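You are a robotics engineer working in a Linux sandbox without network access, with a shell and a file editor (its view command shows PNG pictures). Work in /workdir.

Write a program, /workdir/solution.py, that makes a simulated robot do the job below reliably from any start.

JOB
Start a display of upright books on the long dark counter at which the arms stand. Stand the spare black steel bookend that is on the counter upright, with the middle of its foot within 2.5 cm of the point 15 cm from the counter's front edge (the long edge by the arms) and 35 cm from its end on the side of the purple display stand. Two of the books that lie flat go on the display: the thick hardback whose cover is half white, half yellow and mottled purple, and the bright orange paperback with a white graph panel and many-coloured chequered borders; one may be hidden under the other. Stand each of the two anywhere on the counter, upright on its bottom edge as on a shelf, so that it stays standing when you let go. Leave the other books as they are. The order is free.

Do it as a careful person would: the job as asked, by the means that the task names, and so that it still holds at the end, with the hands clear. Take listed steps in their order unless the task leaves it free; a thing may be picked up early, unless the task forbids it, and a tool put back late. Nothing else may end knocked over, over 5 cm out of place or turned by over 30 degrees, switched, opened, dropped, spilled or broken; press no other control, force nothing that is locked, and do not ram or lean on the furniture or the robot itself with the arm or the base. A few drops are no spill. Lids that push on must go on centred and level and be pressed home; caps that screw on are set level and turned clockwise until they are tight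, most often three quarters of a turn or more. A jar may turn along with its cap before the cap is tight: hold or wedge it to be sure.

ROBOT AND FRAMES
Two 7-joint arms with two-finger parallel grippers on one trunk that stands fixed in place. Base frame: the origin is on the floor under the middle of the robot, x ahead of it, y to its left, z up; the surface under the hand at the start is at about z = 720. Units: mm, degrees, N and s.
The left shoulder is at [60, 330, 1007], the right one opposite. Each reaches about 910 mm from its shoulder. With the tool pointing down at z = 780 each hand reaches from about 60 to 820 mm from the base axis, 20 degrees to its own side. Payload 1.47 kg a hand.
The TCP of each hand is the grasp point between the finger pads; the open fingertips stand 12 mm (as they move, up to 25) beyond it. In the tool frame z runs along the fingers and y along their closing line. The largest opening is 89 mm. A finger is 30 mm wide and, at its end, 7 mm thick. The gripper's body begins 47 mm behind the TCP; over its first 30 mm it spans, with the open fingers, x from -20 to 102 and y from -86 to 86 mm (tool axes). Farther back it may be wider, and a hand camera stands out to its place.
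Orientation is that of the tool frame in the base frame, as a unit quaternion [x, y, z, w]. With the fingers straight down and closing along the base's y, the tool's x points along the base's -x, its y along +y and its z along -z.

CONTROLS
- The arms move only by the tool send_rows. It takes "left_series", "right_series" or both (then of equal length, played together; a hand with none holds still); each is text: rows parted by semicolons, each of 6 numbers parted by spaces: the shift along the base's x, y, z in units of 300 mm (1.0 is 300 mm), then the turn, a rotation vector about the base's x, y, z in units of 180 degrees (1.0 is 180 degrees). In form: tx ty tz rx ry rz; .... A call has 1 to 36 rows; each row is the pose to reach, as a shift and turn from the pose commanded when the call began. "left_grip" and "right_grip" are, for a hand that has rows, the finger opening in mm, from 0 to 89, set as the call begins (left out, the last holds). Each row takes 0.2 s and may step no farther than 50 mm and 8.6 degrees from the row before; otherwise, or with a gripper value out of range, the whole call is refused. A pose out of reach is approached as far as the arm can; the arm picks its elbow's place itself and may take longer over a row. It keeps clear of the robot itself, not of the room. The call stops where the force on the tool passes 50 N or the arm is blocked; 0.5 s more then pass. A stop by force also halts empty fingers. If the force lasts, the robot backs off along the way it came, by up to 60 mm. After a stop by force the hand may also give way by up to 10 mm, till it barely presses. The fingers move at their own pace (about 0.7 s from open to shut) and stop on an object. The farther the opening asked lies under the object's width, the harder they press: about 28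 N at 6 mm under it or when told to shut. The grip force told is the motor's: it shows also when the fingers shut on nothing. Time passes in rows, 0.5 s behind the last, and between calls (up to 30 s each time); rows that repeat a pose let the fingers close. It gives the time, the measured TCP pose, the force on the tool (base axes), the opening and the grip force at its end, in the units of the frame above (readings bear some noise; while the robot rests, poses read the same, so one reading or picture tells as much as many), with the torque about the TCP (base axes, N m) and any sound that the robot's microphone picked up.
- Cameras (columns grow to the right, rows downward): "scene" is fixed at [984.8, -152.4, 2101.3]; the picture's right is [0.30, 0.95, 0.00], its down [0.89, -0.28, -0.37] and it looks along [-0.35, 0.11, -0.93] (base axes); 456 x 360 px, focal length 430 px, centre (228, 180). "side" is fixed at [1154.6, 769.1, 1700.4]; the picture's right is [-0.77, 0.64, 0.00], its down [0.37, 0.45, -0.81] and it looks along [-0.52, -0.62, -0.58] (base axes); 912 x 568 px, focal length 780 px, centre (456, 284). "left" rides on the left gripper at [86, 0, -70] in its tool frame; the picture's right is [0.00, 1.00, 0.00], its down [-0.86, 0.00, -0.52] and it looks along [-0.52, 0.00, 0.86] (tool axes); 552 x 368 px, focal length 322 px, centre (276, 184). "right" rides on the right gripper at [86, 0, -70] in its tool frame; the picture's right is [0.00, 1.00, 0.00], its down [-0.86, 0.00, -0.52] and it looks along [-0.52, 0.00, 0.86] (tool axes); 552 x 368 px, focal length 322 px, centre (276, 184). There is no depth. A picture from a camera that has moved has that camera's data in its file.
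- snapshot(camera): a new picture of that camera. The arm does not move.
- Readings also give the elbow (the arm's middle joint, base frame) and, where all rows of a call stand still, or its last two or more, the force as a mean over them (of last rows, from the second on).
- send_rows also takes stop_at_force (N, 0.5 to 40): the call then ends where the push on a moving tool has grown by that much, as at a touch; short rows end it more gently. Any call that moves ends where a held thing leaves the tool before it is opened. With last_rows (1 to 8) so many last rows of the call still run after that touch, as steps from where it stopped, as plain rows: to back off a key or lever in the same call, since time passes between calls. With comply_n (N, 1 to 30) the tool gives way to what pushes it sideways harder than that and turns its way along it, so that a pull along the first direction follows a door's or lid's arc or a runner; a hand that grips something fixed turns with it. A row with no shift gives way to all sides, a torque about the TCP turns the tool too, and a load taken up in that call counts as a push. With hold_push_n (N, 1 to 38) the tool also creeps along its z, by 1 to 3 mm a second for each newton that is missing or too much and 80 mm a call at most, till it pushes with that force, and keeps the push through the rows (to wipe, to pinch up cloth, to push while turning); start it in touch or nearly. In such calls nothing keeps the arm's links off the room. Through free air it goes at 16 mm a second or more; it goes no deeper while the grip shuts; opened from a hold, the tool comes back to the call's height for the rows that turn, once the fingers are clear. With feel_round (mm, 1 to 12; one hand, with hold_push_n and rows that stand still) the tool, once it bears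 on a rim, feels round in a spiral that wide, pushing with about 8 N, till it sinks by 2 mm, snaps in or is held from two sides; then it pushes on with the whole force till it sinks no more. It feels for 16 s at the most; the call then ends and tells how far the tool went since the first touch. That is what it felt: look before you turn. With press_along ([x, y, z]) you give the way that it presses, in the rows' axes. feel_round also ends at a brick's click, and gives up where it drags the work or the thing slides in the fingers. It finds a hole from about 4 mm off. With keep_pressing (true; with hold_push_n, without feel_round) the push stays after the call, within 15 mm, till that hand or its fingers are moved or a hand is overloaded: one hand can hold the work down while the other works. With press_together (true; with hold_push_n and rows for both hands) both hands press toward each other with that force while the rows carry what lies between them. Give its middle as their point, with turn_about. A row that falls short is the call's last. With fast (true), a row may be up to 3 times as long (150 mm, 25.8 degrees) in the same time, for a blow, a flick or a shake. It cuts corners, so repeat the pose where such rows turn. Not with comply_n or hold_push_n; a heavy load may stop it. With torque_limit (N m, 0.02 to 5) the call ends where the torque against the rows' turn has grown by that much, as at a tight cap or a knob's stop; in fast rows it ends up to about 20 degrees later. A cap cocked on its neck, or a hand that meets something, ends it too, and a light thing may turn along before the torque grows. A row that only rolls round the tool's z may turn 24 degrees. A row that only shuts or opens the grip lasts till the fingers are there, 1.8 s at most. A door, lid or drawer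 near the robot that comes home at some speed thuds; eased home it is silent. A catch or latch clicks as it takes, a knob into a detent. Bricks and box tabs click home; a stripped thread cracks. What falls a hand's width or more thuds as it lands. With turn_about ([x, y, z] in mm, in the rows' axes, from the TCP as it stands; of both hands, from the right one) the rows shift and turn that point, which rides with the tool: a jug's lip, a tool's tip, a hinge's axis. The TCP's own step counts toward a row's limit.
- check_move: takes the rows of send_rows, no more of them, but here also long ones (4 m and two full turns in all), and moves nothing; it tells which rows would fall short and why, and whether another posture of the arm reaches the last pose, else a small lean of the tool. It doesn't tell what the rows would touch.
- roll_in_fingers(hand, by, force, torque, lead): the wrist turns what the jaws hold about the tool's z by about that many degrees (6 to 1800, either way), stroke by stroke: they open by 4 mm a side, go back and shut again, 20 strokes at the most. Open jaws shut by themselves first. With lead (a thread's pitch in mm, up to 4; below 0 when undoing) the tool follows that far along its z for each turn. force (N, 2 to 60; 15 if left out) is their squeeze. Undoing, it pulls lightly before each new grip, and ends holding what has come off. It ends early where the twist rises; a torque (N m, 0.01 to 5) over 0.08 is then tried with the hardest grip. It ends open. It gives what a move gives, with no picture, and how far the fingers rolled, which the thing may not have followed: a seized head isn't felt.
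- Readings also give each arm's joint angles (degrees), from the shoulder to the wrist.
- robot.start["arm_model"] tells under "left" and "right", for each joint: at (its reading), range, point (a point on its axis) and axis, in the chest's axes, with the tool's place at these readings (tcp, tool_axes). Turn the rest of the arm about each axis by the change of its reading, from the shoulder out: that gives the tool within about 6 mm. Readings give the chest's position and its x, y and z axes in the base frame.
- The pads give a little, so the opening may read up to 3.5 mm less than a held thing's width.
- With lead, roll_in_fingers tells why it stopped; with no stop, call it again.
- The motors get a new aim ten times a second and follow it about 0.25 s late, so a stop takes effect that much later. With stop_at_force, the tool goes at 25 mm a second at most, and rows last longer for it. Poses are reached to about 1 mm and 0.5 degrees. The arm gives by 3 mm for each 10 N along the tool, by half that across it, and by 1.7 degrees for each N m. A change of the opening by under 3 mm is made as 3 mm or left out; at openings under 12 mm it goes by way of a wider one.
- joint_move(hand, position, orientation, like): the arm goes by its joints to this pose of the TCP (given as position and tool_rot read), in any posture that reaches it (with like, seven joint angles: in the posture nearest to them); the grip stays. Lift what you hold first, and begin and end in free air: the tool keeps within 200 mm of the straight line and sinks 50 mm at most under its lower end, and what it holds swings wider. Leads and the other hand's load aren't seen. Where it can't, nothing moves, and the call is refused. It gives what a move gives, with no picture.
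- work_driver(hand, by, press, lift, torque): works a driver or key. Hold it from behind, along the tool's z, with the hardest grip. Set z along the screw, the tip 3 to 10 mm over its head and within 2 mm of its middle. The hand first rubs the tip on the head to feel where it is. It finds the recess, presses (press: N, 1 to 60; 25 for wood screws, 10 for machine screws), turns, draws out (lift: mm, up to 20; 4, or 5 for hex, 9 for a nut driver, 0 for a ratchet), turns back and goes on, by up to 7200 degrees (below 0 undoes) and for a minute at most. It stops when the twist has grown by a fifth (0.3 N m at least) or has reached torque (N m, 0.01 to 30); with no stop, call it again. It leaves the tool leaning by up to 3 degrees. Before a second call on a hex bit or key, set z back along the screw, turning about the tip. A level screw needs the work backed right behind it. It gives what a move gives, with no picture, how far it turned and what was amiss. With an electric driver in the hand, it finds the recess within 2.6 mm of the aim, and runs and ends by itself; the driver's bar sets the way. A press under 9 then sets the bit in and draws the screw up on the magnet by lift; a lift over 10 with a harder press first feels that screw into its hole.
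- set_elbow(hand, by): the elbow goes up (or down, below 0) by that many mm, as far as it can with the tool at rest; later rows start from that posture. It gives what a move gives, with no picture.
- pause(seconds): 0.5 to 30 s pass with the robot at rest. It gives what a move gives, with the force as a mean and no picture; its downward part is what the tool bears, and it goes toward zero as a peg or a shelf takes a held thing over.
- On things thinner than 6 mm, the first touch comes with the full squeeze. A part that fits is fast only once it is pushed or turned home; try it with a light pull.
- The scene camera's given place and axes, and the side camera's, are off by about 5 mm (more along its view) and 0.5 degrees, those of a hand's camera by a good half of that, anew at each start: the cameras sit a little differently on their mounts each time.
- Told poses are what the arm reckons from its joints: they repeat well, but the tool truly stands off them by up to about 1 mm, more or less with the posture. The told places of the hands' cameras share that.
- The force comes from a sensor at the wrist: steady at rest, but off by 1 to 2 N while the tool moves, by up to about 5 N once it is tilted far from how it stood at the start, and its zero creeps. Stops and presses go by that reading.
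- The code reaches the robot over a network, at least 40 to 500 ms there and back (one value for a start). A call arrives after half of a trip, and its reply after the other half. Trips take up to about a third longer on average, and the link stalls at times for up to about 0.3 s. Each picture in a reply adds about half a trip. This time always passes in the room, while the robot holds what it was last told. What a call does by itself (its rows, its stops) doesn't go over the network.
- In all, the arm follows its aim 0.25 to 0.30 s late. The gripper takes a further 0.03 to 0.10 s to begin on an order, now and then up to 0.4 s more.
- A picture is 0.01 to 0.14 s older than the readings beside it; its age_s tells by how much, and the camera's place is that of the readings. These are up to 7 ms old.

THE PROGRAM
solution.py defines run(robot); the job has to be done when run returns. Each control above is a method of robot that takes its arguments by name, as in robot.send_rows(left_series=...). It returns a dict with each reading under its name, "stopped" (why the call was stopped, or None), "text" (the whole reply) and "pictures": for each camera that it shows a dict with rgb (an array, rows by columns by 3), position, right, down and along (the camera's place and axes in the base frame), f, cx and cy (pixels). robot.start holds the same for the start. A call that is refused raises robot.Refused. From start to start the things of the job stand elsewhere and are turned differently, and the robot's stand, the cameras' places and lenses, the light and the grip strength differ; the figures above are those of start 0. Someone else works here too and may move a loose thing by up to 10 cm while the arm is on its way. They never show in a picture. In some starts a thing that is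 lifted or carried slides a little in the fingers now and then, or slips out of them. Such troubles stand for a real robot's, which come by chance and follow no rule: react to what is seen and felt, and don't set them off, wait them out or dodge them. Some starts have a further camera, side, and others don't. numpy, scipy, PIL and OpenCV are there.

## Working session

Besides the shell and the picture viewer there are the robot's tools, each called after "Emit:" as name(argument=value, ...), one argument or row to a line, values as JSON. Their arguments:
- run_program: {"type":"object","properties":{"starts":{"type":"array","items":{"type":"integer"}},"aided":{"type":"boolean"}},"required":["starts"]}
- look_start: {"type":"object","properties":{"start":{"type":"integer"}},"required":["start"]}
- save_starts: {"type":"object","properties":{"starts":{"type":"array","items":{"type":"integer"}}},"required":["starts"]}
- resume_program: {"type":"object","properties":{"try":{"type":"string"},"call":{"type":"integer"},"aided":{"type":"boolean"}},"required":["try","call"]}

Start 0 reads:
time_s: 0.0
left_position: [434.4, 160.9, 1067.8]
left_tool_rot: [-0.001, 1.0, 0.0, 0.001]
left_contact_force: [0.0, 0.0, 0.0]
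left_wrist_torque: [0.0, 0.0, 0.0]
left_finger_gap: 88.7
left_grasp_force: 0.0
left_joint angles: [39.8, -13.8, -13.6, 114.4, -3.3, 78.9, -152.7]
left_elbow: [51.9, 353.1, 1304.0]
right_position: [366.0, -138.8, 1080.1]
right_tool_rot: [0.0, 1.0, 0.0, -0.001]
right_contact_force: [0.0, 0.0, 0.0]
right_wrist_torque: [0.0, 0.0, 0.0]
right_finger_gap: 88.7
right_grasp_force: 0.1
right_joint angles: [60.1, -24.9, -22.1, 120.4, -9.1, 83.0, -138.9]
right_elbow: [37.0, -408.9, 1293.0]
chest position: [-0.1, -0.1, 1006.9]
chest axes: [[1.0, -0.0002, 0.0], [0.0002, 1.0, 0.0], [0.0, 0.0, 1.0]]
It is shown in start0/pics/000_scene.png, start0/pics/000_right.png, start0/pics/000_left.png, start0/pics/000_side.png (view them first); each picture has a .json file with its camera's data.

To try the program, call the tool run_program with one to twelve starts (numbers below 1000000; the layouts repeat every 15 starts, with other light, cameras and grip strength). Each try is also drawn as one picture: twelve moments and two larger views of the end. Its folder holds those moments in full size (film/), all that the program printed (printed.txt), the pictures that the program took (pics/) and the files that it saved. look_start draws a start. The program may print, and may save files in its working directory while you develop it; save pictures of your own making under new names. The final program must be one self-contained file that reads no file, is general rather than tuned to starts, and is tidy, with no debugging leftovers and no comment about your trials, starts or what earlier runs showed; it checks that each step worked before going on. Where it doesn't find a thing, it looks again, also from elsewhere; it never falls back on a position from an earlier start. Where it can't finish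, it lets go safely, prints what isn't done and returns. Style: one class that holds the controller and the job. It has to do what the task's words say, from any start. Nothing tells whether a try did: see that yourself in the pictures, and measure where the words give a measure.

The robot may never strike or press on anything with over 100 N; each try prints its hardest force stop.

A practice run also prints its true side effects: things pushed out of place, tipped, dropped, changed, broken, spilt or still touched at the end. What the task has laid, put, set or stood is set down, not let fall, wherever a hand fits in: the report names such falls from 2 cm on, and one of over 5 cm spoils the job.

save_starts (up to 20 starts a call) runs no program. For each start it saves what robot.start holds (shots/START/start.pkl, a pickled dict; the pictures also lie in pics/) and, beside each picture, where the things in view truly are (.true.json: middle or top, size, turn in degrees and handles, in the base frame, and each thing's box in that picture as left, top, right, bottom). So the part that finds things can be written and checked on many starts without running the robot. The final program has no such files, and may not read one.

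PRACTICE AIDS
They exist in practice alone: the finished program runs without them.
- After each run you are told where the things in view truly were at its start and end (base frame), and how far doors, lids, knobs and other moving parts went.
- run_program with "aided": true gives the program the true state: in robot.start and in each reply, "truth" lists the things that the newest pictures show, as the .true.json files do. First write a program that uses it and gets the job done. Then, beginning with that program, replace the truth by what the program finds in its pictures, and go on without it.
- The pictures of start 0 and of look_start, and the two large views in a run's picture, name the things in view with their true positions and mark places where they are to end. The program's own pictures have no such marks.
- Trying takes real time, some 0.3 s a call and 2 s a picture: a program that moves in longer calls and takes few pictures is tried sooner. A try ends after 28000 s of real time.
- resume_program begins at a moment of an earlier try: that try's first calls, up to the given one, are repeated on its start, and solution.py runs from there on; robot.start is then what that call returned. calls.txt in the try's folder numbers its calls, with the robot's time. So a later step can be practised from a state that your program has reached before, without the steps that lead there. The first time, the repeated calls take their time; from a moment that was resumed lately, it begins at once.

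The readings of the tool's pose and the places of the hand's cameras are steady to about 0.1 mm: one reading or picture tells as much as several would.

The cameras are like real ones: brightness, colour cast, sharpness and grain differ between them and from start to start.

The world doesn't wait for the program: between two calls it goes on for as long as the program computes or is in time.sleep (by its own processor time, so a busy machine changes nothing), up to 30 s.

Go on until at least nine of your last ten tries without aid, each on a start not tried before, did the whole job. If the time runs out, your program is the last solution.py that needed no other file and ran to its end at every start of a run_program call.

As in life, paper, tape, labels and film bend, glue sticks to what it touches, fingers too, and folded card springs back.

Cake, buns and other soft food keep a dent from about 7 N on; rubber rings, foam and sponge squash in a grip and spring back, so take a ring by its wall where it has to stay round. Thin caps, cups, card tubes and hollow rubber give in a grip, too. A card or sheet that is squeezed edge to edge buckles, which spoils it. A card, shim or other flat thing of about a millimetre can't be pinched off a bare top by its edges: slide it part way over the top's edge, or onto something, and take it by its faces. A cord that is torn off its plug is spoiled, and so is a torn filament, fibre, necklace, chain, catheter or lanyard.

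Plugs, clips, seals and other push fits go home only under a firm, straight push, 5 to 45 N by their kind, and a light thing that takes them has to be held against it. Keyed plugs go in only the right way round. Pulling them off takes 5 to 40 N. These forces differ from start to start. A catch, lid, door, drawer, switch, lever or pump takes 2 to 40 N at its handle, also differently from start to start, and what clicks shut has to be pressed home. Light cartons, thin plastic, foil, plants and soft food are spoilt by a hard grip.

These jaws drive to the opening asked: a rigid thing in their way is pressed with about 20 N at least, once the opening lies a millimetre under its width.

```bash
cd /workdir; ls -laR . | head -50; cat start0/pics/*.json; nproc; free -g; python3 -V
```

```text
.:
total 16
drwxr-xr-x  4 agent agent 4096 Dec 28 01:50 .
drwxr-xr-x 22 root  root  4096 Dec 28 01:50 ..
drwxr-xr-x  2 agent agent 4096 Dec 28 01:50 pics
drwxr-xr-x  3 agent agent 4096 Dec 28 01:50 start0

./pics:
total 8
drwxr-xr-x 2 agent agent 4096 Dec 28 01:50 .
drwxr-xr-x 4 agent agent 4096 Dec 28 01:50 ..

./start0:
total 12
drwxr-xr-x 3 agent agent 4096 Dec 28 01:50 .
drwxr-xr-x 4 agent agent 4096 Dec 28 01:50 ..
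drwxr-xr-x 2 agent agent 4096 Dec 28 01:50 pics

./start0/pics:
total 1668
drwxr-xr-x 2 agent agent   4096 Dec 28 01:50 .
drwxr-xr-x 3 agent agent   4096 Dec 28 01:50 ..
-rw-r--r-- 1 agent agent    192 Jan  1  1970 000_left.json
-rw-r--r-- 1 agent agent 281411 Jan  1  1970 000_left.png
-rw-r--r-- 1 agent agent    194 Jan  1  1970 000_right.json
-rw-r--r-- 1 agent agent 306273 Jan  1  1970 000_right.png
-rw-r--r-- 1 agent agent    196 Jan  1  1970 000_scene.json
-rw-r--r-- 1 agent agent 264247 Jan  1  1970 000_scene.png
-rw-r--r-- 1 agent agent    197 Jan  1  1970 000_side.json
-rw-r--r-- 1 agent agent 824033 Jan  1  1970 000_side.png
{"position": [348.7, 161.5, 1137.8], "right": [-0.002, 1.0, 0.0003], "down": [0.8552, 0.0015, 0.5183], "along": [0.5183, 0.0013, -0.8552], "f": 322.3, "cx": 276.0, "cy": 184.0, "age_s": 0.039}{"position": [278.6, -139.3, 1150.3], "right": [-0.0006, 1.0, 0.0004], "down": [0.8568, 0.0002, 0.5156], "along": [0.5156, 0.0006, -0.8568], "f": 322.3, "cx": 276.0, "cy": 184.0, "age_s": 0.031}{"position": [984.8, -152.4, 2101.3], "right": [0.3012, 0.9536, 0.0], "down": [0.8856, -0.2797, -0.3707], "along": [-0.3535, 0.1116, -0.9288], "f": 429.6, "cx": 228.0, "cy": 180.0, "age_s": 0.081}{"position": [1154.6, 769.1, 1700.4], "right": [-0.7659, 0.6429, 0.0], "down": [0.3745, 0.4461, -0.8129], "along": [-0.5226, -0.6226, -0.5825], "f": 780.3, "cx": 456.0, "cy": 284.0, "age_s": 0.097}2
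               total        used        free      shared  buff/cache   available
Mem:               3           0           3           0           0           3
Swap:              0           0           0
Python 3.13.15
```

View /workdir/start0/pics/000_scene.png

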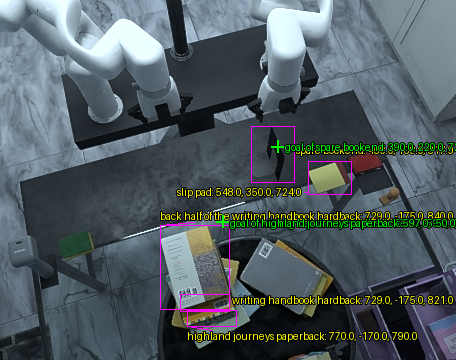

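View /workdir/start0/pics/000_side.png

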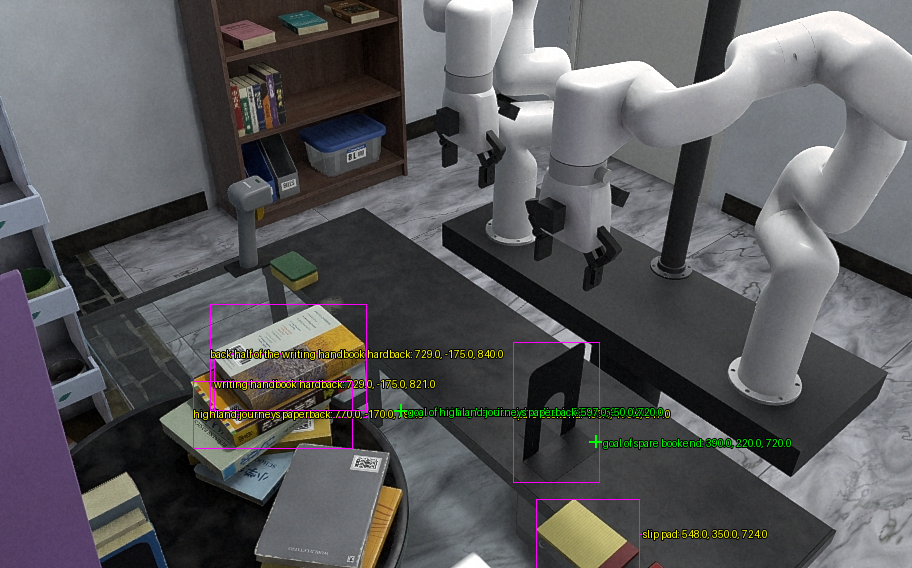

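View /workdir/start0/pics/000_left.png

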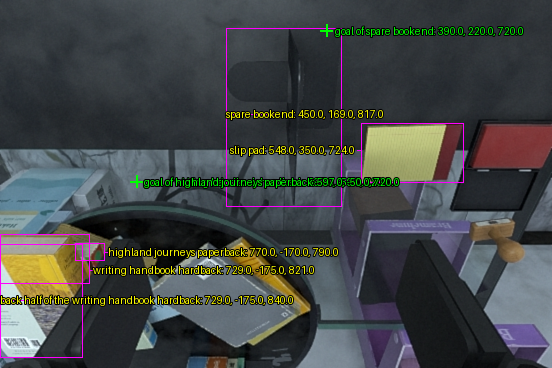

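View /workdir/start0/pics/000_right.png

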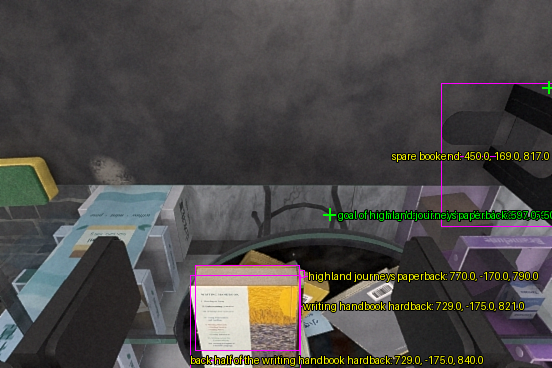

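Emit:
save_starts(
  starts=[0,1,2,3,4,5,6,7,8,9,10,11,12,13,14],
)

```text
shots/0: start.pkl, pics/000_scene.true.json, pics/000_right.true.json, pics/000_left.true.json, pics/000_side.true.json
shots/1: start.pkl, pics/000_scene.true.json, pics/000_right.true.json, pics/000_left.true.json, pics/000_side.true.json
shots/2: start.pkl, pics/000_scene.true.json, pics/000_right.true.json, pics/000_left.true.json, pics/000_side.true.json
shots/3: start.pkl, pics/000_scene.true.json, pics/000_right.true.json, pics/000_left.true.json, pics/000_side.true.json
shots/4: start.pkl, pics/000_scene.true.json, pics/000_right.true.json, pics/000_left.true.json, pics/000_side.true.json
shots/5: start.pkl, pics/000_scene.true.json, pics/000_right.true.json, pics/000_left.true.json, pics/000_side.true.json
shots/6: start.pkl, pics/000_scene.true.json, pics/000_right.true.json, pics/000_left.true.json, pics/000_side.true.json
shots/7: start.pkl, pics/000_scene.true.json, pics/000_right.true.json, pics/000_left.true.json, pics/000_side.true.json
shots/8: start.pkl, pics/000_scene.true.json, pics/000_right.true.json, pics/000_left.true.json, pics/000_side.true.json
shots/9: start.pkl, pics/000_scene.true.json, pics/000_right.true.json, pics/000_left.true.json, pics/000_side.true.json
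shots/10: start.pkl, pics/000_scene.true.json, pics/000_right.true.json, pics/000_left.true.json, pics/000_side.true.json
shots/11: start.pkl, pics/000_scene.true.json, pics/000_right.true.json, pics/000_left.true.json, pics/000_side.true.json
shots/12: start.pkl, pics/000_scene.true.json, pics/000_right.true.json, pics/000_left.true.json, pics/000_side.true.json
shots/13: start.pkl, pics/000_scene.true.json, pics/000_right.true.json, pics/000_left.true.json, pics/000_side.true.json
shots/14: start.pkl, pics/000_scene.true.json, pics/000_right.true.json, pics/000_left.true.json, pics/000_side.true.json
```

```bash
cd /workdir; ls -R shots/0; cat shots/0/pics/000_scene.true.json; echo; python3 -c "
import pickle
d=pickle.load(open('shots/0/start.pkl','rb'))
for k,v in d.items():
    if k=='pictures':
        for c,p in v.items(): print(c,{a:(b if a!='rgb' else b.shape) for a,b in p.items()})
    else: print(k,repr(v))
"; pip list 2>/dev/null
```

```text
shots/0:
pics
start.pkl

shots/0/pics:
000_left.json
000_left.png
000_left.true.json
000_right.json
000_right.png
000_right.true.json
000_scene.json
000_scene.png
000_scene.true.json
000_side.json
000_side.png
000_side.true.json
{"time_s": 0.0, "things": [{"name": "spare bookend", "centre": [450.0, 169.0, 817.0], "size": [140.0, 124.0, 195.0], "yaw": -90.0, "tilt": 0, "foot_top_z": [720.0, 915.0], "box": [251, 126, 294, 182]}, {"name": "table top", "top": [597.0, -50.0, 720.0], "size": [1230.0, 705.0], "yaw": -90.0}, {"name": "writing handbook hardback", "centre": [729.0, -175.0, 821.0], "size": [148.0, 212.0, 19.0], "yaw": 90.0, "tilt": 0, "foot_top_z": [812.0, 831.0], "box": [180, 294, 229, 311]}, {"name": "highland journeys paperback", "centre": [770.0, -170.0, 790.0], "size": [160.0, 216.0, 14.0], "yaw": 90.0, "tilt":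 0, "foot_top_z": [783.0, 797.0], "box": [187, 310, 236, 326]}, {"name": "slip pad", "centre": [548.0, 350.0, 724.0], "size": [85.0, 125.0, 8.0], "yaw": 2.0, "tilt": 0, "foot_top_z": [720.0, 728.0], "box": [308, 161, 351, 194]}, {"name": "back half of the writing handbook hardback", "centre": [729.0, -175.0, 840.0], "handles": [[729.0, -249.0, 840.0]], "moves": "turns", "axis": [-1.0, 0.0, 0.0], "pivot": [729.0, -101.0, 831.0], "now": -0.0, "shut_open": [0.0, 178.0], "box": [160, 225, 229, 309]}]}
stopped None
text 'time_s: 0.0\nleft_position: [434.4, 160.9, 1067.8]\nleft_tool_rot: [-0.001, 1.0, 0.0, 0.001]\nleft_contact_force: [0.0, 0.0, 0.0]\nleft_wrist_torque: [0.0, 0.0, 0.0]\nleft_finger_gap: 88.7\nleft_grasp_force: 0.0\nleft_joint angles: [39.8, -13.8, -13.6, 114.4, -3.3, 78.9, -152.7]\nleft_elbow: [51.9, 353.1, 1304.0]\nright_position: [366.0, -138.8, 1080.1]\nright_tool_rot: [0.0, 1.0, 0.0, -0.001]\nright_contact_force: [0.0, 0.0, 0.0]\nright_wrist_torque: [0.0, 0.0, 0.0]\nright_finger_gap: 88.7\nright_grasp_force: 0.1\nright_joint angles: [60.1, -24.9, -22.1, 120.4, -9.1, 83.0, -138.9]\nright_elbow: [37.0, -408.9, 1293.0]\nchest position: [-0.1, -0.1, 1006.9]\nchest axes: [[1.0, -0.0002, 0.0], [0.0002, 1.0, 0.0], [0.0, 0.0, 1.0]]'
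time_s 0.0
left_position [434.4, 160.9, 1067.8]
left_tool_rot [-0.001, 1.0, 0.0, 0.001]
left_contact_force [0.0, 0.0, 0.0]
left_wrist_torque [0.0, 0.0, 0.0]
left_finger_gap 88.7
left_grasp_force 0.0
left_joint angles [39.8, -13.8, -13.6, 114.4, -3.3, 78.9, -152.7]
left_elbow [51.9, 353.1, 1304.0]
right_position [366.0, -138.8, 1080.1]
right_tool_rot [0.0, 1.0, 0.0, -0.001]
right_contact_force [0.0, 0.0, 0.0]
right_wrist_torque [0.0, 0.0, 0.0]
right_finger_gap 88.7
right_grasp_force 0.1
right_joint angles [60.1, -24.9, -22.1, 120.4, -9.1, 83.0, -138.9]
right_elbow [37.0, -408.9, 1293.0]
chest position [-0.1, -0.1, 1006.9]
chest axes [[1.0, -0.0002, 0.0], [0.0002, 1.0, 0.0], [0.0, 0.0, 1.0]]
scene {'position': array([ 984.8, -152.4, 2101.3]), 'right': array([0.3012, 0.9536, 0.    ]), 'down': array([ 0.8856, -0.2797, -0.3707]), 'along': array([-0.3535,  0.1116, -0.9288]), 'f': 429.6, 'cx': 228.0, 'cy': 180.0, 'age_s': 0.081, 'rgb': (360, 456, 3)}
right {'position': array([ 278.6, -139.3, 1150.3]), 'right': array([-6.e-04,  1.e+00,  4.e-04]), 'down': array([8.568e-01, 2.000e-04, 5.156e-01]), 'along': array([ 5.156e-01,  6.000e-04, -8.568e-01]), 'f': 322.3, 'cx': 276.0, 'cy': 184.0, 'age_s': 0.031, 'rgb': (368, 552, 3)}
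left {'position': array([ 348.7,  161.5, 1137.8]), 'right': array([-2.e-03,  1.e+00,  3.e-04]), 'down': array([0.8552, 0.0015, 0.5183]), 'along': array([ 0.5183,  0.0013, -0.8552]), 'f': 322.3, 'cx': 276.0, 'cy': 184.0, 'age_s': 0.039, 'rgb': (368, 552, 3)}
side {'position': array([1154.6,  769.1, 1700.4]), 'right': array([-0.7659,  0.6429,  0.    ]), 'down': array([ 0.3745,  0.4461, -0.8129]), 'along': array([-0.5226, -0.6226, -0.5825]), 'f': 780.3, 'cx': 456.0, 'cy': 284.0, 'age_s': 0.097, 'rgb': (568, 912, 3)}
arm_model {'left': {'at': [39.82, -13.81, -13.58, 114.42, -3.29, 78.92, -152.68], 'range': [[-175.0, 175.0], [-116.0, 118.0], [-175.0, 175.0], [-3.0, 181.0], [-175.0, 175.0], [-95.0, 178.0], [-175.0, 175.0]], 'point': [[60.0, 330.0, 0.0], [60.0, 330.0, 0.0], [6.3, 374.8, 284.5], [52.2, 352.5, 296.7], [366.3, 195.8, 307.5], [366.3, 195.8, 307.5], [434.1, 161.0, 210.7]], 'axis': [[0.0, 0.0, -1.0], [0.6403, 0.7681, 0.0], [0.1834, -0.1529, -0.9711], [0.4473, 0.8927, -0.0561], [-0.8729, 0.4493, 0.1902], [0.4577, 0.8891, 0.0002], [-0.0018, 0.0007, 1.0]], 'slides': [False, False, False, False, False, False, False], 'tcp': [434.3, 160.9, 60.9], 'tool_axes': [[-1.0, -0.0013, -0.0018], [-0.0013, 1.0, -0.0007], [0.0018, -0.0007, -1.0]]}, 'right': {'at': [60.12, -24.92, -22.07, 120.42, -9.15, 83.03, -138.93], 'range': [[-175.0, 175.0], [-116.0, 118.0], [-175.0, 175.0], [-3.0, 181.0], [-175.0, 175.0], [-95.0, 178.0], [-175.0, 175.0]], 'point': [[60.0, -330.0, 0.0], [60.0, -330.0, 0.0], [-1.5, -437.0, 265.7], [37.6, -408.6, 286.2], [309.1, -188.5, 320.2], [309.1, -188.5, 320.2], [366.2, -138.6, 223.1]], 'axis': [[0.0, 0.0, 1.0], [-0.867, 0.4983, 0.0], [-0.2099, -0.3653, 0.9069], [-0.6338, 0.7572, 0.1583], [0.7483, 0.652, -0.1226], [-0.6569, 0.754, 0.0005], [-0.0013, -0.0004,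 -1.0]], 'slides': [False, False, False, False, False, False, False], 'tcp': [366.1, -138.6, 73.3], 'tool_axes': [[-1.0, 0.0001, 0.0013], [0.0001, 1.0, -0.0004], [-0.0013, -0.0004, -1.0]]}}
```

```bash
cd /workdir; python3 -c "
import json,pickle,glob
for s in range(15):
    print('---',s)
    d=pickle.load(open(f'shots/{s}/start.pkl','rb'))
    print(d['left_position'],d['right_position'],d['chest position'],[k for k in d if isinstance(d[k],dict)], d['scene']['position'],d['scene']['f'], d['left']['f'])
    seen={}
    for f in glob.glob(f'shots/{s}/pics/*.true.json'):
        for t in json.load(open(f))['things']:
            t.pop('box',None); seen[t['name']]=t
    for n in sorted(seen):
        t=seen[n]
        print('  ',{k:v for k,v in t.items() if k not in ('moves','shut_open','handles')})
"; python3 -c "
import numpy,scipy,cv2,PIL;print(numpy.__version__,scipy.__version__,cv2.__version__,PIL.__version__)"; python3 -c "import matplotlib"; python3 -c "import sklearn"; python3 -c "import torch"; which gcc g++
```

```text
--- 0
2.3.5 1.16.1 4.12.0 12.3.0Traceback (most recent call last):
  File "<string>", line 6, in <module>
    print(d['left_position'],d['right_position'],d['chest position'],[k for k in d if isinstance(d[k],dict)], d['scene']['position'],d['scene']['f'], d['left']['f'])
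                                                                                                              ~^^^^^^^^^
KeyError: 'scene'
Traceback (most recent call last):
  File "<string>", line 1, in <module>
    import matplotlib
ModuleNotFoundError: No module named 'matplotlib'
Traceback (most recent call last):
  File "<string>", line 1, in <module>
    import sklearn
ModuleNotFoundError: No module named 'sklearn'
Traceback (most recent call last):
  File "<string>", line 1, in <module>
    import torch
ModuleNotFoundError: No module named 'torch'
which: no gcc in (/usr/local/sbin:/usr/local/bin:/usr/sbin:/usr/bin:/sbin:/bin)
which: no g++ in (/usr/local/sbin:/usr/local/bin:/usr/sbin:/usr/bin:/sbin:/bin)
```

```bash
cd /workdir; mkdir -p v; python3 -c "
import pickle,numpy as np,cv2
for g in range(4):
    ims=[]
    for s in range(g*4,g*4+4):
        if s>14: ims.append(np.zeros_like(ims[0]));continue
        d=pickle.load(open(f'shots/{s}/start.pkl','rb'))
        im=cv2.resize(d['scene']['rgb'],None,fx=2,fy=2,interpolation=cv2.INTER_CUBIC)
        cv2.putText(im,str(s),(10,30),0,1,(255,255,0),2)
        ims.append(im)
    cv2.imwrite(f'v/scene{g}.png',np.vstack([np.hstack(ims[:2]),np.hstack(ims[2:])])[:,:,::-1])
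"
```

```text
Traceback (most recent call last):
  File "<string>", line 8, in <module>
    im=cv2.resize(d['scene']['rgb'],None,fx=2,fy=2,interpolation=cv2.INTER_CUBIC)
                  ~^^^^^^^^^
KeyError: 'scene'
```

```bash
cd /workdir; python3 -c "
import json,pickle,glob
for s in range(15):
    print('---',s)
    d=pickle.load(open(f'shots/{s}/start.pkl','rb'))
    P=d['pictures']
    print(d['left_position'],d['right_position'],d['chest position'],list(P), P['scene']['position'],P['scene']['f'], P['left']['f'])
    seen={}
    for f in glob.glob(f'shots/{s}/pics/*.true.json'):
        for t in json.load(open(f))['things']:
            t.pop('box',None); seen[t['name']]=t
    for n in sorted(seen):
        t=seen[n]
        print('  ',*[v for k,v in t.items() if k not in ('moves','shut_open','handles')])
"
```

```text
--- 0
[434.4, 160.9, 1067.8] [366.0, -138.8, 1080.1] [-0.1, -0.1, 1006.9] ['scene', 'right', 'left', 'side'] [ 984.8 -152.4 2101.3] 429.6 322.3
   back half of the writing handbook hardback [729.0, -175.0, 840.0] [-1.0, 0.0, 0.0] [729.0, -101.0, 831.0] -0.0
   highland journeys paperback [770.0, -170.0, 790.0] [160.0, 216.0, 14.0] 90.0 0 [783.0, 797.0]
   slip pad [548.0, 350.0, 724.0] [85.0, 125.0, 8.0] 2.0 0 [720.0, 728.0]
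   spare bookend [450.0, 169.0, 817.0] [140.0, 124.0, 195.0] -90.0 0 [720.0, 915.0]
   table top [597.0, -50.0, 720.0] [1230.0, 705.0] -90.0
   writing handbook hardback [729.0, -175.0, 821.0] [148.0, 212.0, 19.0] 90.0 0 [812.0, 831.0]
--- 1
[445.7, 125.2, 1035.3] [383.1, -260.1, 1083.6] [0.1, -0.1, 1006.8] ['scene', 'right', 'left', 'side'] [ 931.2  308.1 1671.1] 401.1 322.3
   back half of the writing handbook hardback [729.0, -225.0, 840.0] [-1.0, 0.0, 0.0] [729.0, -151.0, 831.0] -0.0
   highland journeys paperback [770.0, -220.0, 790.0] [160.0, 216.0, 14.0] 90.0 0 [783.0, 797.0]
   ink pad [534.0, 440.0, 727.0] [110.0, 72.0, 14.0] -90.0 0 [720.0, 734.0]
   slip pad [548.0, 300.0, 724.0] [85.0, 125.0, 8.0] 2.0 0 [720.0, 728.0]
   spare bookend [410.0, 100.0, 817.0] [140.0, 124.0, 195.0] 61.0 0 [720.0, 915.0]
   table top [597.0, -100.0, 720.0] [1230.0, 705.0] -90.0
   writing handbook hardback [729.0, -225.0, 821.0] [148.0, 212.0, 19.0] 90.0 0 [812.0, 831.0]
--- 2
[367.0, 138.1, 1076.3] [430.1, -170.8, 1007.3] [0.1, -0.1, 1006.8] ['scene', 'right', 'left', 'side'] [1119.5 -400.6 1536.6] 356.6 322.3
   back half of the highland journeys paperback [770.0, -220.0, 805.0] [-1.0, 0.0, 0.0] [770.0, -140.0, 797.0] -0.0
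   back half of the writing handbook hardback [729.0, -225.0, 840.0] [-1.0, 0.0, 0.0] [729.0, -151.0, 831.0] -0.0
   highland journeys paperback [770.0, -220.0, 790.0] [160.0, 216.0, 14.0] 90.0 0 [783.0, 797.0]
   slip pad [548.0, 300.0, 724.0] [85.0, 125.0, 8.0] 2.0 0 [720.0, 728.0]
   spare bookend [376.0, 210.0, 817.0] [140.0, 124.0, 195.0] -173.0 0 [720.0, 915.0]
   table top [597.0, -100.0, 720.0] [1230.0, 705.0] -90.0
   writing handbook hardback [729.0, -225.0, 821.0] [148.0, 212.0, 19.0] 90.0 0 [812.0, 831.0]
--- 3
[446.3, 121.0, 1037.2] [400.6, -231.9, 1053.0] [-0.1, -0.0, 1007.0] ['scene', 'right', 'left', 'side'] [ 840.8 -160.1 2166.3] 424.0 322.3
   back half of the highland journeys paperback [770.0, -220.0, 805.0] [-1.0, 0.0, 0.0] [770.0, -140.0, 797.0] -0.0
   back half of the writing handbook hardback [729.0, -225.0, 840.0] [-1.0, 0.0, 0.0] [729.0, -151.0, 831.0] -0.0
   highland journeys paperback [770.0, -220.0, 790.0] [160.0, 216.0, 14.0] 90.0 0 [783.0, 797.0]
   slip pad [548.0, 300.0, 724.0] [85.0, 125.0, 8.0] 2.0 0 [720.0, 728.0]
   spare bookend [380.0, -102.0, 817.0] [140.0, 124.0, 195.0] -34.0 0 [720.0, 915.0]
   table top [597.0, -100.0, 720.0] [1230.0, 705.0] -90.0
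   writing handbook hardback [729.0, -225.0, 821.0] [148.0, 212.0, 19.0] 90.0 0 [812.0, 831.0]
--- 4
[374.5, 114.5, 1081.3] [428.2, -173.8, 1060.3] [0.1, -0.2, 1007.0] ['scene', 'right', 'left', 'side'] [ 991.6    4.5 1686.2] 374.5 322.3
   back half of the business basics paperback [767.0, -165.0, 776.0] [-0.98, -0.18, 0.0] [753.0, -83.0, 771.0] -0.0
   back half of the highland journeys paperback [720.0, -170.0, 805.0] [-1.0, 0.0, 0.0] [720.0, -90.0, 797.0] -0.0
   back half of the hundred years paperback [749.0, -163.0, 753.0] [-0.87, 0.49, 0.0] [788.0, -94.0, 746.0] -0.0
   back half of the writing handbook hardback [679.0, -175.0, 840.0] [-1.0, 0.0, 0.0] [679.0, -101.0, 831.0] -0.0
   highland journeys paperback [720.0, -170.0, 790.0] [160.0, 216.0, 14.0] 90.0 0 [783.0, 797.0]
   slip pad [498.0, 350.0, 724.0] [85.0, 125.0, 8.0] 2.0 0 [720.0, 728.0]
   spare bookend [333.0, -27.0, 817.0] [140.0, 124.0, 195.0] -118.0 0 [720.0, 915.0]
   table top [547.0, -50.0, 720.0] [1230.0, 705.0] -90.0
   writing handbook hardback [679.0, -175.0, 821.0] [148.0, 212.0, 19.0] 90.0 0 [812.0, 831.0]
--- 5
[468.0, 228.7, 1003.9] [428.7, -174.0, 1031.5] [-0.0, 0.0, 1007.2] ['scene', 'right', 'left', 'side'] [ 891.7 -354.1 1678.6] 313.3 322.3
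   back half of the business basics paperback [767.0, -165.0, 776.0] [-0.98, -0.18, 0.0] [753.0, -83.0, 771.0] -0.0
   back half of the highland journeys paperback [720.0, -170.0, 805.0] [-1.0, 0.0, 0.0] [720.0, -90.0, 797.0] -0.0
   back half of the hundred years paperback [749.0, -163.0, 753.0] [-0.87, 0.49, 0.0] [788.0, -94.0, 746.0] -0.0
   back half of the world letters paperback [768.0, 71.0, 761.0] [-0.74, -0.67, 0.0] [718.0, 127.0, 757.0] -0.0
   back half of the writing handbook hardback [679.0, -175.0, 840.0] [-1.0, 0.0, 0.0] [679.0, -101.0, 831.0] -0.0
   business basics paperback [768.0, -166.0, 765.0] [168.0, 230.0, 12.0] -80.0 0 [759.0, 771.0]
   highland journeys paperback [720.0, -170.0, 790.0] [160.0, 216.0, 14.0] 90.0 0 [783.0, 797.0]
   hundred years paperback [749.0, -163.0, 740.0] [159.0, 225.0, 12.0] -120.0 0 [734.0, 746.0]
   ink pad [484.0, 490.0, 727.0] [110.0, 72.0, 14.0] -90.0 0 [720.0, 734.0]
   ink pad lid [558.0, 490.0, 723.0] [0.0, 1.0, 0.0] [521.0, 490.0, 729.0] 178.0
   rubber stamp [630.0, 510.0, 759.0] [62.0, 32.0, 78.0] -80.0 0 [720.0, 798.0]
   slip pad [498.0, 350.0, 724.0] [85.0, 125.0, 8.0] 2.0 0 [720.0, 728.0]
   spare bookend [279.0, 175.0, 817.0] [140.0, 124.0, 195.0] -113.0 0 [720.0, 915.0]
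   table top [547.0, -50.0, 720.0] [1230.0, 705.0] -90.0
   world letters paperback [768.0, 71.0, 754.0] [149.0, 210.0, 8.0] -48.0 0 [750.0, 757.0]
   writing handbook hardback [679.0, -175.0, 821.0] [148.0, 212.0, 19.0] 90.0 0 [812.0, 831.0]
--- 6
[417.4, 200.5, 1065.5] [425.4, -182.6, 1078.7] [-0.1, 0.1, 1006.9] ['scene', 'right', 'left', 'side'] [ 874.6  749.6 1435.3] 390.4 322.3
   back half of the writing handbook hardback [779.0, -125.0, 840.0] [-1.0, 0.0, 0.0] [779.0, -51.0, 831.0] -0.0
   highland journeys paperback [820.0, -120.0, 790.0] [160.0, 216.0, 14.0] 90.0 0 [783.0, 797.0]
   slip pad [598.0, 400.0, 724.0] [85.0, 125.0, 8.0] 2.0 0 [720.0, 728.0]
   spare bookend [411.0, -27.0, 817.0] [140.0, 124.0, 195.0] -31.0 0 [720.0, 915.0]
   table top [647.0, 0.0, 720.0] [1230.0, 705.0] -90.0
   writing handbook hardback [779.0, -125.0, 821.0] [148.0, 212.0, 19.0] 90.0 0 [812.0, 831.0]
--- 7
[406.7, 220.3, 1029.3] [431.4, -168.4, 1034.1] [-0.1, -0.0, 1007.0] ['scene', 'right', 'left', 'side'] [ 833.5  511.4 1642. ] 392.9 322.3
   back half of the highland journeys paperback [770.0, -120.0, 805.0] [-1.0, 0.0, 0.0] [770.0, -40.0, 797.0] -0.0
   back half of the writing handbook hardback [729.0, -125.0, 840.0] [-1.0, 0.0, 0.0] [729.0, -51.0, 831.0] -0.0
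   highland journeys paperback [770.0, -120.0, 790.0] [160.0, 216.0, 14.0] 90.0 0 [783.0, 797.0]
   slip pad [548.0, 400.0, 724.0] [85.0, 125.0, 8.0] 2.0 0 [720.0, 728.0]
   spare bookend [401.0, 147.0, 817.0] [140.0, 124.0, 195.0] -133.0 0 [720.0, 915.0]
   sponge [530.0, -470.0, 736.0] [[562.0, -513.0, 723.0], [557.0, -424.0, 723.0], [498.0, -427.0, 723.0], [502.0, -516.0, 749.0]] 752.0
   table top [597.0, 0.0, 720.0] [1230.0, 705.0] -90.0
   writing handbook hardback [729.0, -125.0, 821.0] [148.0, 212.0, 19.0] 90.0 0 [812.0, 831.0]
--- 8
[492.4, 206.6, 974.0] [423.8, -187.3, 1032.8] [-0.1, -0.0, 1007.0] ['scene', 'right', 'left', 'side'] [1139.7 -425.1 1380.9] 373.8 322.3
   back half of the highland journeys paperback [720.0, -170.0, 805.0] [-1.0, 0.0, 0.0] [720.0, -90.0, 797.0] -0.0
   back half of the world letters paperback [768.0, 71.0, 761.0] [-0.74, -0.67, 0.0] [718.0, 127.0, 757.0] -0.0
   back half of the writing handbook hardback [679.0, -175.0, 840.0] [-1.0, 0.0, 0.0] [679.0, -101.0, 831.0] -0.0
   front half of the home almanac paperback [782.0, 108.0, 730.0] [-0.81, -0.59, 0.0] [739.0, 168.0, 727.0] -0.0
   front half of the old prose paperback [792.0, 92.0, 746.0] [0.68, 0.73, 0.0] [842.0, 45.0, 742.0] -0.0
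   highland journeys paperback [720.0, -170.0, 790.0] [160.0, 216.0, 14.0] 90.0 0 [783.0, 797.0]
   home almanac paperback [782.0, 108.0, 723.0] [148.0, 208.0, 7.0] -54.0 0 [720.0, 727.0]
   ink pad [484.0, 490.0, 727.0] [110.0, 72.0, 14.0] -90.0 0 [720.0, 734.0]
   ink pad lid [558.0, 490.0, 723.0] [0.0, 1.0, 0.0] [521.0, 490.0, 729.0] 178.0
   old prose paperback [792.0, 92.0, 738.0] [138.0, 200.0, 8.0] -43.0 0 [734.0, 742.0]
   rubber stamp [630.0, 510.0, 759.0] [62.0, 32.0, 78.0] -80.0 0 [720.0, 798.0]
   slip pad [498.0, 350.0, 724.0] [85.0, 125.0, 8.0] 2.0 0 [720.0, 728.0]
   spare bookend [415.0, 29.0, 817.0] [140.0, 124.0, 195.0] 77.0 0 [720.0, 915.0]
   table top [547.0, -50.0, 720.0] [1230.0, 705.0] -90.0
   world letters paperback [768.0, 71.0, 754.0] [149.0, 210.0, 8.0] -48.0 0 [750.0, 757.0]
   writing handbook hardback [679.0, -175.0, 821.0] [148.0, 212.0, 19.0] 90.0 0 [812.0, 831.0]
--- 9
[448.5, 114.0, 980.9] [399.2, -234.3, 1042.2] [-0.1, -0.0, 1006.9] ['scene', 'right', 'left', 'side'] [ 960.2 -436.8 1612.4] 321.3 322.3
   back half of the highland journeys paperback [720.0, -220.0, 805.0] [-1.0, 0.0, 0.0] [720.0, -140.0, 797.0] -0.0
   back half of the world letters paperback [768.0, 21.0, 761.0] [-0.74, -0.67, 0.0] [718.0, 77.0, 757.0] -0.0
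   back half of the writing handbook hardback [679.0, -225.0, 840.0] [-1.0, 0.0, 0.0] [679.0, -151.0, 831.0] -0.0
   front half of the home almanac paperback [782.0, 58.0, 730.0] [-0.81, -0.59, 0.0] [739.0, 118.0, 727.0] -0.0
   front half of the old prose paperback [792.0, 42.0, 746.0] [0.68, 0.73, 0.0] [842.0, -5.0, 742.0] -0.0
   highland journeys paperback [720.0, -220.0, 790.0] [160.0, 216.0, 14.0] 90.0 0 [783.0, 797.0]
   home almanac paperback [782.0, 58.0, 723.0] [148.0, 208.0, 7.0] -54.0 0 [720.0, 727.0]
   ink pad [484.0, 440.0, 727.0] [110.0, 72.0, 14.0] -90.0 0 [720.0, 734.0]
   ink pad lid [558.0, 440.0, 723.0] [0.0, 1.0, 0.0] [521.0, 440.0, 729.0] 178.0
   old prose paperback [792.0, 42.0, 738.0] [138.0, 200.0, 8.0] -43.0 0 [734.0, 742.0]
   slip pad [498.0, 300.0, 724.0] [85.0, 125.0, 8.0] 2.0 0 [720.0, 728.0]
   spare bookend [290.0, -18.0, 817.0] [140.0, 124.0, 195.0] -50.0 0 [720.0, 915.0]
   table top [547.0, -100.0, 720.0] [1230.0, 705.0] -90.0
   world letters paperback [768.0, 21.0, 754.0] [149.0, 210.0, 8.0] -48.0 0 [750.0, 757.0]
   writing handbook hardback [679.0, -225.0, 821.0] [148.0, 212.0, 19.0] 90.0 0 [812.0, 831.0]
--- 10
[441.5, 138.7, 998.5] [453.4, -240.3, 1031.3] [-0.0, 0.1, 1007.0] ['scene', 'right', 'left', 'side'] [1007.4 -193.2 1667.6] 334.0 322.3
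   back half of the highland journeys paperback [770.0, -120.0, 805.0] [-1.0, 0.0, 0.0] [770.0, -40.0, 797.0] -0.0
   back half of the world letters paperback [818.0, 121.0, 761.0] [-0.74, -0.67, 0.0] [768.0, 177.0, 757.0] -0.0
   back half of the writing handbook hardback [729.0, -125.0, 840.0] [-1.0, 0.0, 0.0] [729.0, -51.0, 831.0] -0.0
   barcode scanner [575.0, -575.0, 816.0] [66.0, 115.0, 193.0] -90.0 0 [720.0, 913.0]
   barcode scanner trigger [541.0, -575.0, 845.0] [0.0, -1.0, 0.0] [547.0, -575.0, 864.0] -0.0
   highland journeys paperback [770.0, -120.0, 790.0] [160.0, 216.0, 14.0] 90.0 0 [783.0, 797.0]
   slip pad [548.0, 400.0, 724.0] [85.0, 125.0, 8.0] 2.0 0 [720.0, 728.0]
   spare bookend [340.0, -84.0, 817.0] [140.0, 124.0, 195.0] 177.0 0 [720.0, 915.0]
   sponge [530.0, -470.0, 736.0] [[562.0, -513.0, 723.0], [557.0, -424.0, 723.0], [498.0, -427.0, 723.0], [502.0, -516.0, 749.0]] 752.0
   table top [597.0, 0.0, 720.0] [1230.0, 705.0] -90.0
   world letters paperback [818.0, 121.0, 754.0] [149.0, 210.0, 8.0] -48.0 0 [750.0, 757.0]
   writing handbook hardback [729.0, -125.0, 821.0] [148.0, 212.0, 19.0] 90.0 0 [812.0, 831.0]
--- 11
[431.7, 166.9, 1017.2] [446.7, -122.1, 980.1] [-0.0, -0.1, 1006.9] ['scene', 'right', 'left', 'side'] [1000.1    7.2 2142.2] 471.7 322.3
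   back half of the business basics paperback [817.0, -165.0, 776.0] [-0.98, -0.18, 0.0] [803.0, -83.0, 771.0] -0.0
   back half of the highland journeys paperback [770.0, -170.0, 805.0] [-1.0, 0.0, 0.0] [770.0, -90.0, 797.0] -0.0
   back half of the hundred years paperback [799.0, -163.0, 753.0] [-0.87, 0.49, 0.0] [838.0, -94.0, 746.0] -0.0
   back half of the writing handbook hardback [729.0, -175.0, 840.0] [-1.0, 0.0, 0.0] [729.0, -101.0, 831.0] -0.0
   business basics paperback [818.0, -166.0, 765.0] [168.0, 230.0, 12.0] -80.0 0 [759.0, 771.0]
   highland journeys paperback [770.0, -170.0, 790.0] [160.0, 216.0, 14.0] 90.0 0 [783.0, 797.0]
   hundred years paperback [799.0, -163.0, 740.0] [159.0, 225.0, 12.0] -120.0 0 [734.0, 746.0]
   ink pad [534.0, 490.0, 727.0] [110.0, 72.0, 14.0] -90.0 0 [720.0, 734.0]
   slip pad [548.0, 350.0, 724.0] [85.0, 125.0, 8.0] 2.0 0 [720.0, 728.0]
   spare bookend [382.0, 271.0, 817.0] [140.0, 124.0, 195.0] -71.0 0 [720.0, 915.0]
   table top [597.0, -50.0, 720.0] [1230.0, 705.0] -90.0
   writing handbook hardback [729.0, -175.0, 821.0] [148.0, 212.0, 19.0] 90.0 0 [812.0, 831.0]
--- 12
[418.5, 197.8, 1064.8] [446.8, -123.1, 1007.3] [-0.0, -0.0, 1007.1] ['scene', 'right', 'left', 'side'] [1093.5 -205.5 1666.4] 329.2 322.3
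   back half of the highland journeys paperback [820.0, -120.0, 805.0] [-1.0, 0.0, 0.0] [820.0, -40.0, 797.0] -0.0
   back half of the writing handbook hardback [779.0, -125.0, 840.0] [-1.0, 0.0, 0.0] [779.0, -51.0, 831.0] -0.0
   highland journeys paperback [820.0, -120.0, 790.0] [160.0, 216.0, 14.0] 90.0 0 [783.0, 797.0]
   slip pad [598.0, 400.0, 724.0] [85.0, 125.0, 8.0] 2.0 0 [720.0, 728.0]
   spare bookend [374.0, 334.0, 817.0] [140.0, 124.0, 195.0] -98.0 0 [720.0, 915.0]
   table top [647.0, 0.0, 720.0] [1230.0, 705.0] -90.0
   writing handbook hardback [779.0, -125.0, 821.0] [148.0, 212.0, 19.0] 90.0 0 [812.0, 831.0]
--- 13
[417.2, 200.6, 1020.2] [437.5, -152.4, 998.4] [-0.1, 0.0, 1007.1] ['scene', 'right', 'left', 'side'] [ 917.6  541.4 1637.3] 408.6 322.3
   back half of the business basics paperback [767.0, -165.0, 776.0] [-0.98, -0.18, 0.0] [753.0, -83.0, 771.0] -0.0
   back half of the highland journeys paperback [720.0, -170.0, 805.0] [-1.0, 0.0, 0.0] [720.0, -90.0, 797.0] -0.0
   back half of the hundred years paperback [749.0, -163.0, 753.0] [-0.87, 0.49, 0.0] [788.0, -94.0, 746.0] -0.0
   back half of the writing handbook hardback [679.0, -175.0, 840.0] [-1.0, 0.0, 0.0] [679.0, -101.0, 831.0] -0.0
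   business basics paperback [768.0, -166.0, 765.0] [168.0, 230.0, 12.0] -80.0 0 [759.0, 771.0]
   front half of the school diaries paperback [771.0, -118.0, 730.0] [-0.91, -0.42, 0.0] [742.0, -56.0, 727.0] -0.0
   highland journeys paperback [720.0, -170.0, 790.0] [160.0, 216.0, 14.0] 90.0 0 [783.0, 797.0]
   hundred years paperback [749.0, -163.0, 740.0] [159.0, 225.0, 12.0] -120.0 0 [734.0, 746.0]
   ink pad [484.0, 490.0, 727.0] [110.0, 72.0, 14.0] -90.0 0 [720.0, 734.0]
   ink pad lid [558.0, 490.0, 723.0] [0.0, 1.0, 0.0] [521.0, 490.0, 729.0] 178.0
   school diaries paperback [771.0, -118.0, 723.0] [138.0, 198.0, 7.0] -65.0 0 [720.0, 727.0]
   slip pad [498.0, 350.0, 724.0] [85.0, 125.0, 8.0] 2.0 0 [720.0, 728.0]
   spare bookend [288.0, 288.0, 817.0] [140.0, 124.0, 195.0] 58.0 0 [720.0, 915.0]
   table top [547.0, -50.0, 720.0] [1230.0, 705.0] -90.0
   writing handbook hardback [679.0, -175.0, 821.0] [148.0, 212.0, 19.0] 90.0 0 [812.0, 831.0]
--- 14
[528.1, 92.5, 982.9] [448.4, -304.6, 1052.5] [-0.1, -0.1, 1007.0] ['scene', 'right', 'left', 'side'] [1089.1 -371.6 1572.3] 330.4 322.3
   back half of the highland journeys paperback [770.0, -220.0, 805.0] [-1.0, 0.0, 0.0] [770.0, -140.0, 797.0] -0.0
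   back half of the world letters paperback [818.0, 21.0, 761.0] [-0.74, -0.67, 0.0] [768.0, 77.0, 757.0] -0.0
   back half of the writing handbook hardback [729.0, -225.0, 840.0] [-1.0, 0.0, 0.0] [729.0, -151.0, 831.0] -0.0
   barcode scanner trigger [541.0, -675.0, 845.0] [0.0, -1.0, 0.0] [547.0, -675.0, 864.0] -0.0
   front half of the home almanac paperback [832.0, 58.0, 730.0] [-0.81, -0.59, 0.0] [789.0, 118.0, 727.0] -0.0
   front half of the old prose paperback [842.0, 42.0, 746.0] [0.68, 0.73, 0.0] [892.0, -5.0, 742.0] -0.0
   highland journeys paperback [770.0, -220.0, 790.0] [160.0, 216.0, 14.0] 90.0 0 [783.0, 797.0]
   home almanac paperback [832.0, 58.0, 723.0] [148.0, 208.0, 7.0] -54.0 0 [720.0, 727.0]
   ink pad [534.0, 440.0, 727.0] [110.0, 72.0, 14.0] -90.0 0 [720.0, 734.0]
   old prose paperback [842.0, 42.0, 738.0] [138.0, 200.0, 8.0] -43.0 0 [734.0, 742.0]
   slip pad [548.0, 300.0, 724.0] [85.0, 125.0, 8.0] 2.0 0 [720.0, 728.0]
   spare bookend [381.0, -235.0, 817.0] [140.0, 124.0, 195.0] 141.0 0 [720.0, 915.0]
   sponge [530.0, -570.0, 736.0] [[562.0, -613.0, 723.0], [557.0, -524.0, 723.0], [498.0, -527.0, 723.0], [502.0, -616.0, 749.0]] 752.0
   table top [597.0, -100.0, 720.0] [1230.0, 705.0] -90.0
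   world letters paperback [818.0, 21.0, 754.0] [149.0, 210.0, 8.0] -48.0 0 [750.0, 757.0]
   writing handbook hardback [729.0, -225.0, 821.0] [148.0, 212.0, 19.0] 90.0 0 [812.0, 831.0]
```

```bash
cd /workdir; mkdir -p v; python3 -c "
import pickle,numpy as np,cv2
for g in range(4):
    ims=[]
    for s in range(g*4,g*4+4):
        if s>14: ims.append(np.zeros_like(ims[0]));continue
        d=pickle.load(open(f'shots/{s}/start.pkl','rb'))['pictures']
        im=cv2.resize(d['scene']['rgb'],None,fx=2,fy=2,interpolation=cv2.INTER_CUBIC)
        cv2.putText(im,str(s),(10,30),0,1,(255,255,0),2)
        ims.append(im)
    cv2.imwrite(f'v/scene{g}.png',np.vstack([np.hstack(ims[:2]),np.hstack(ims[2:])])[:,:,::-1])
"
```

```text
(no output)
```

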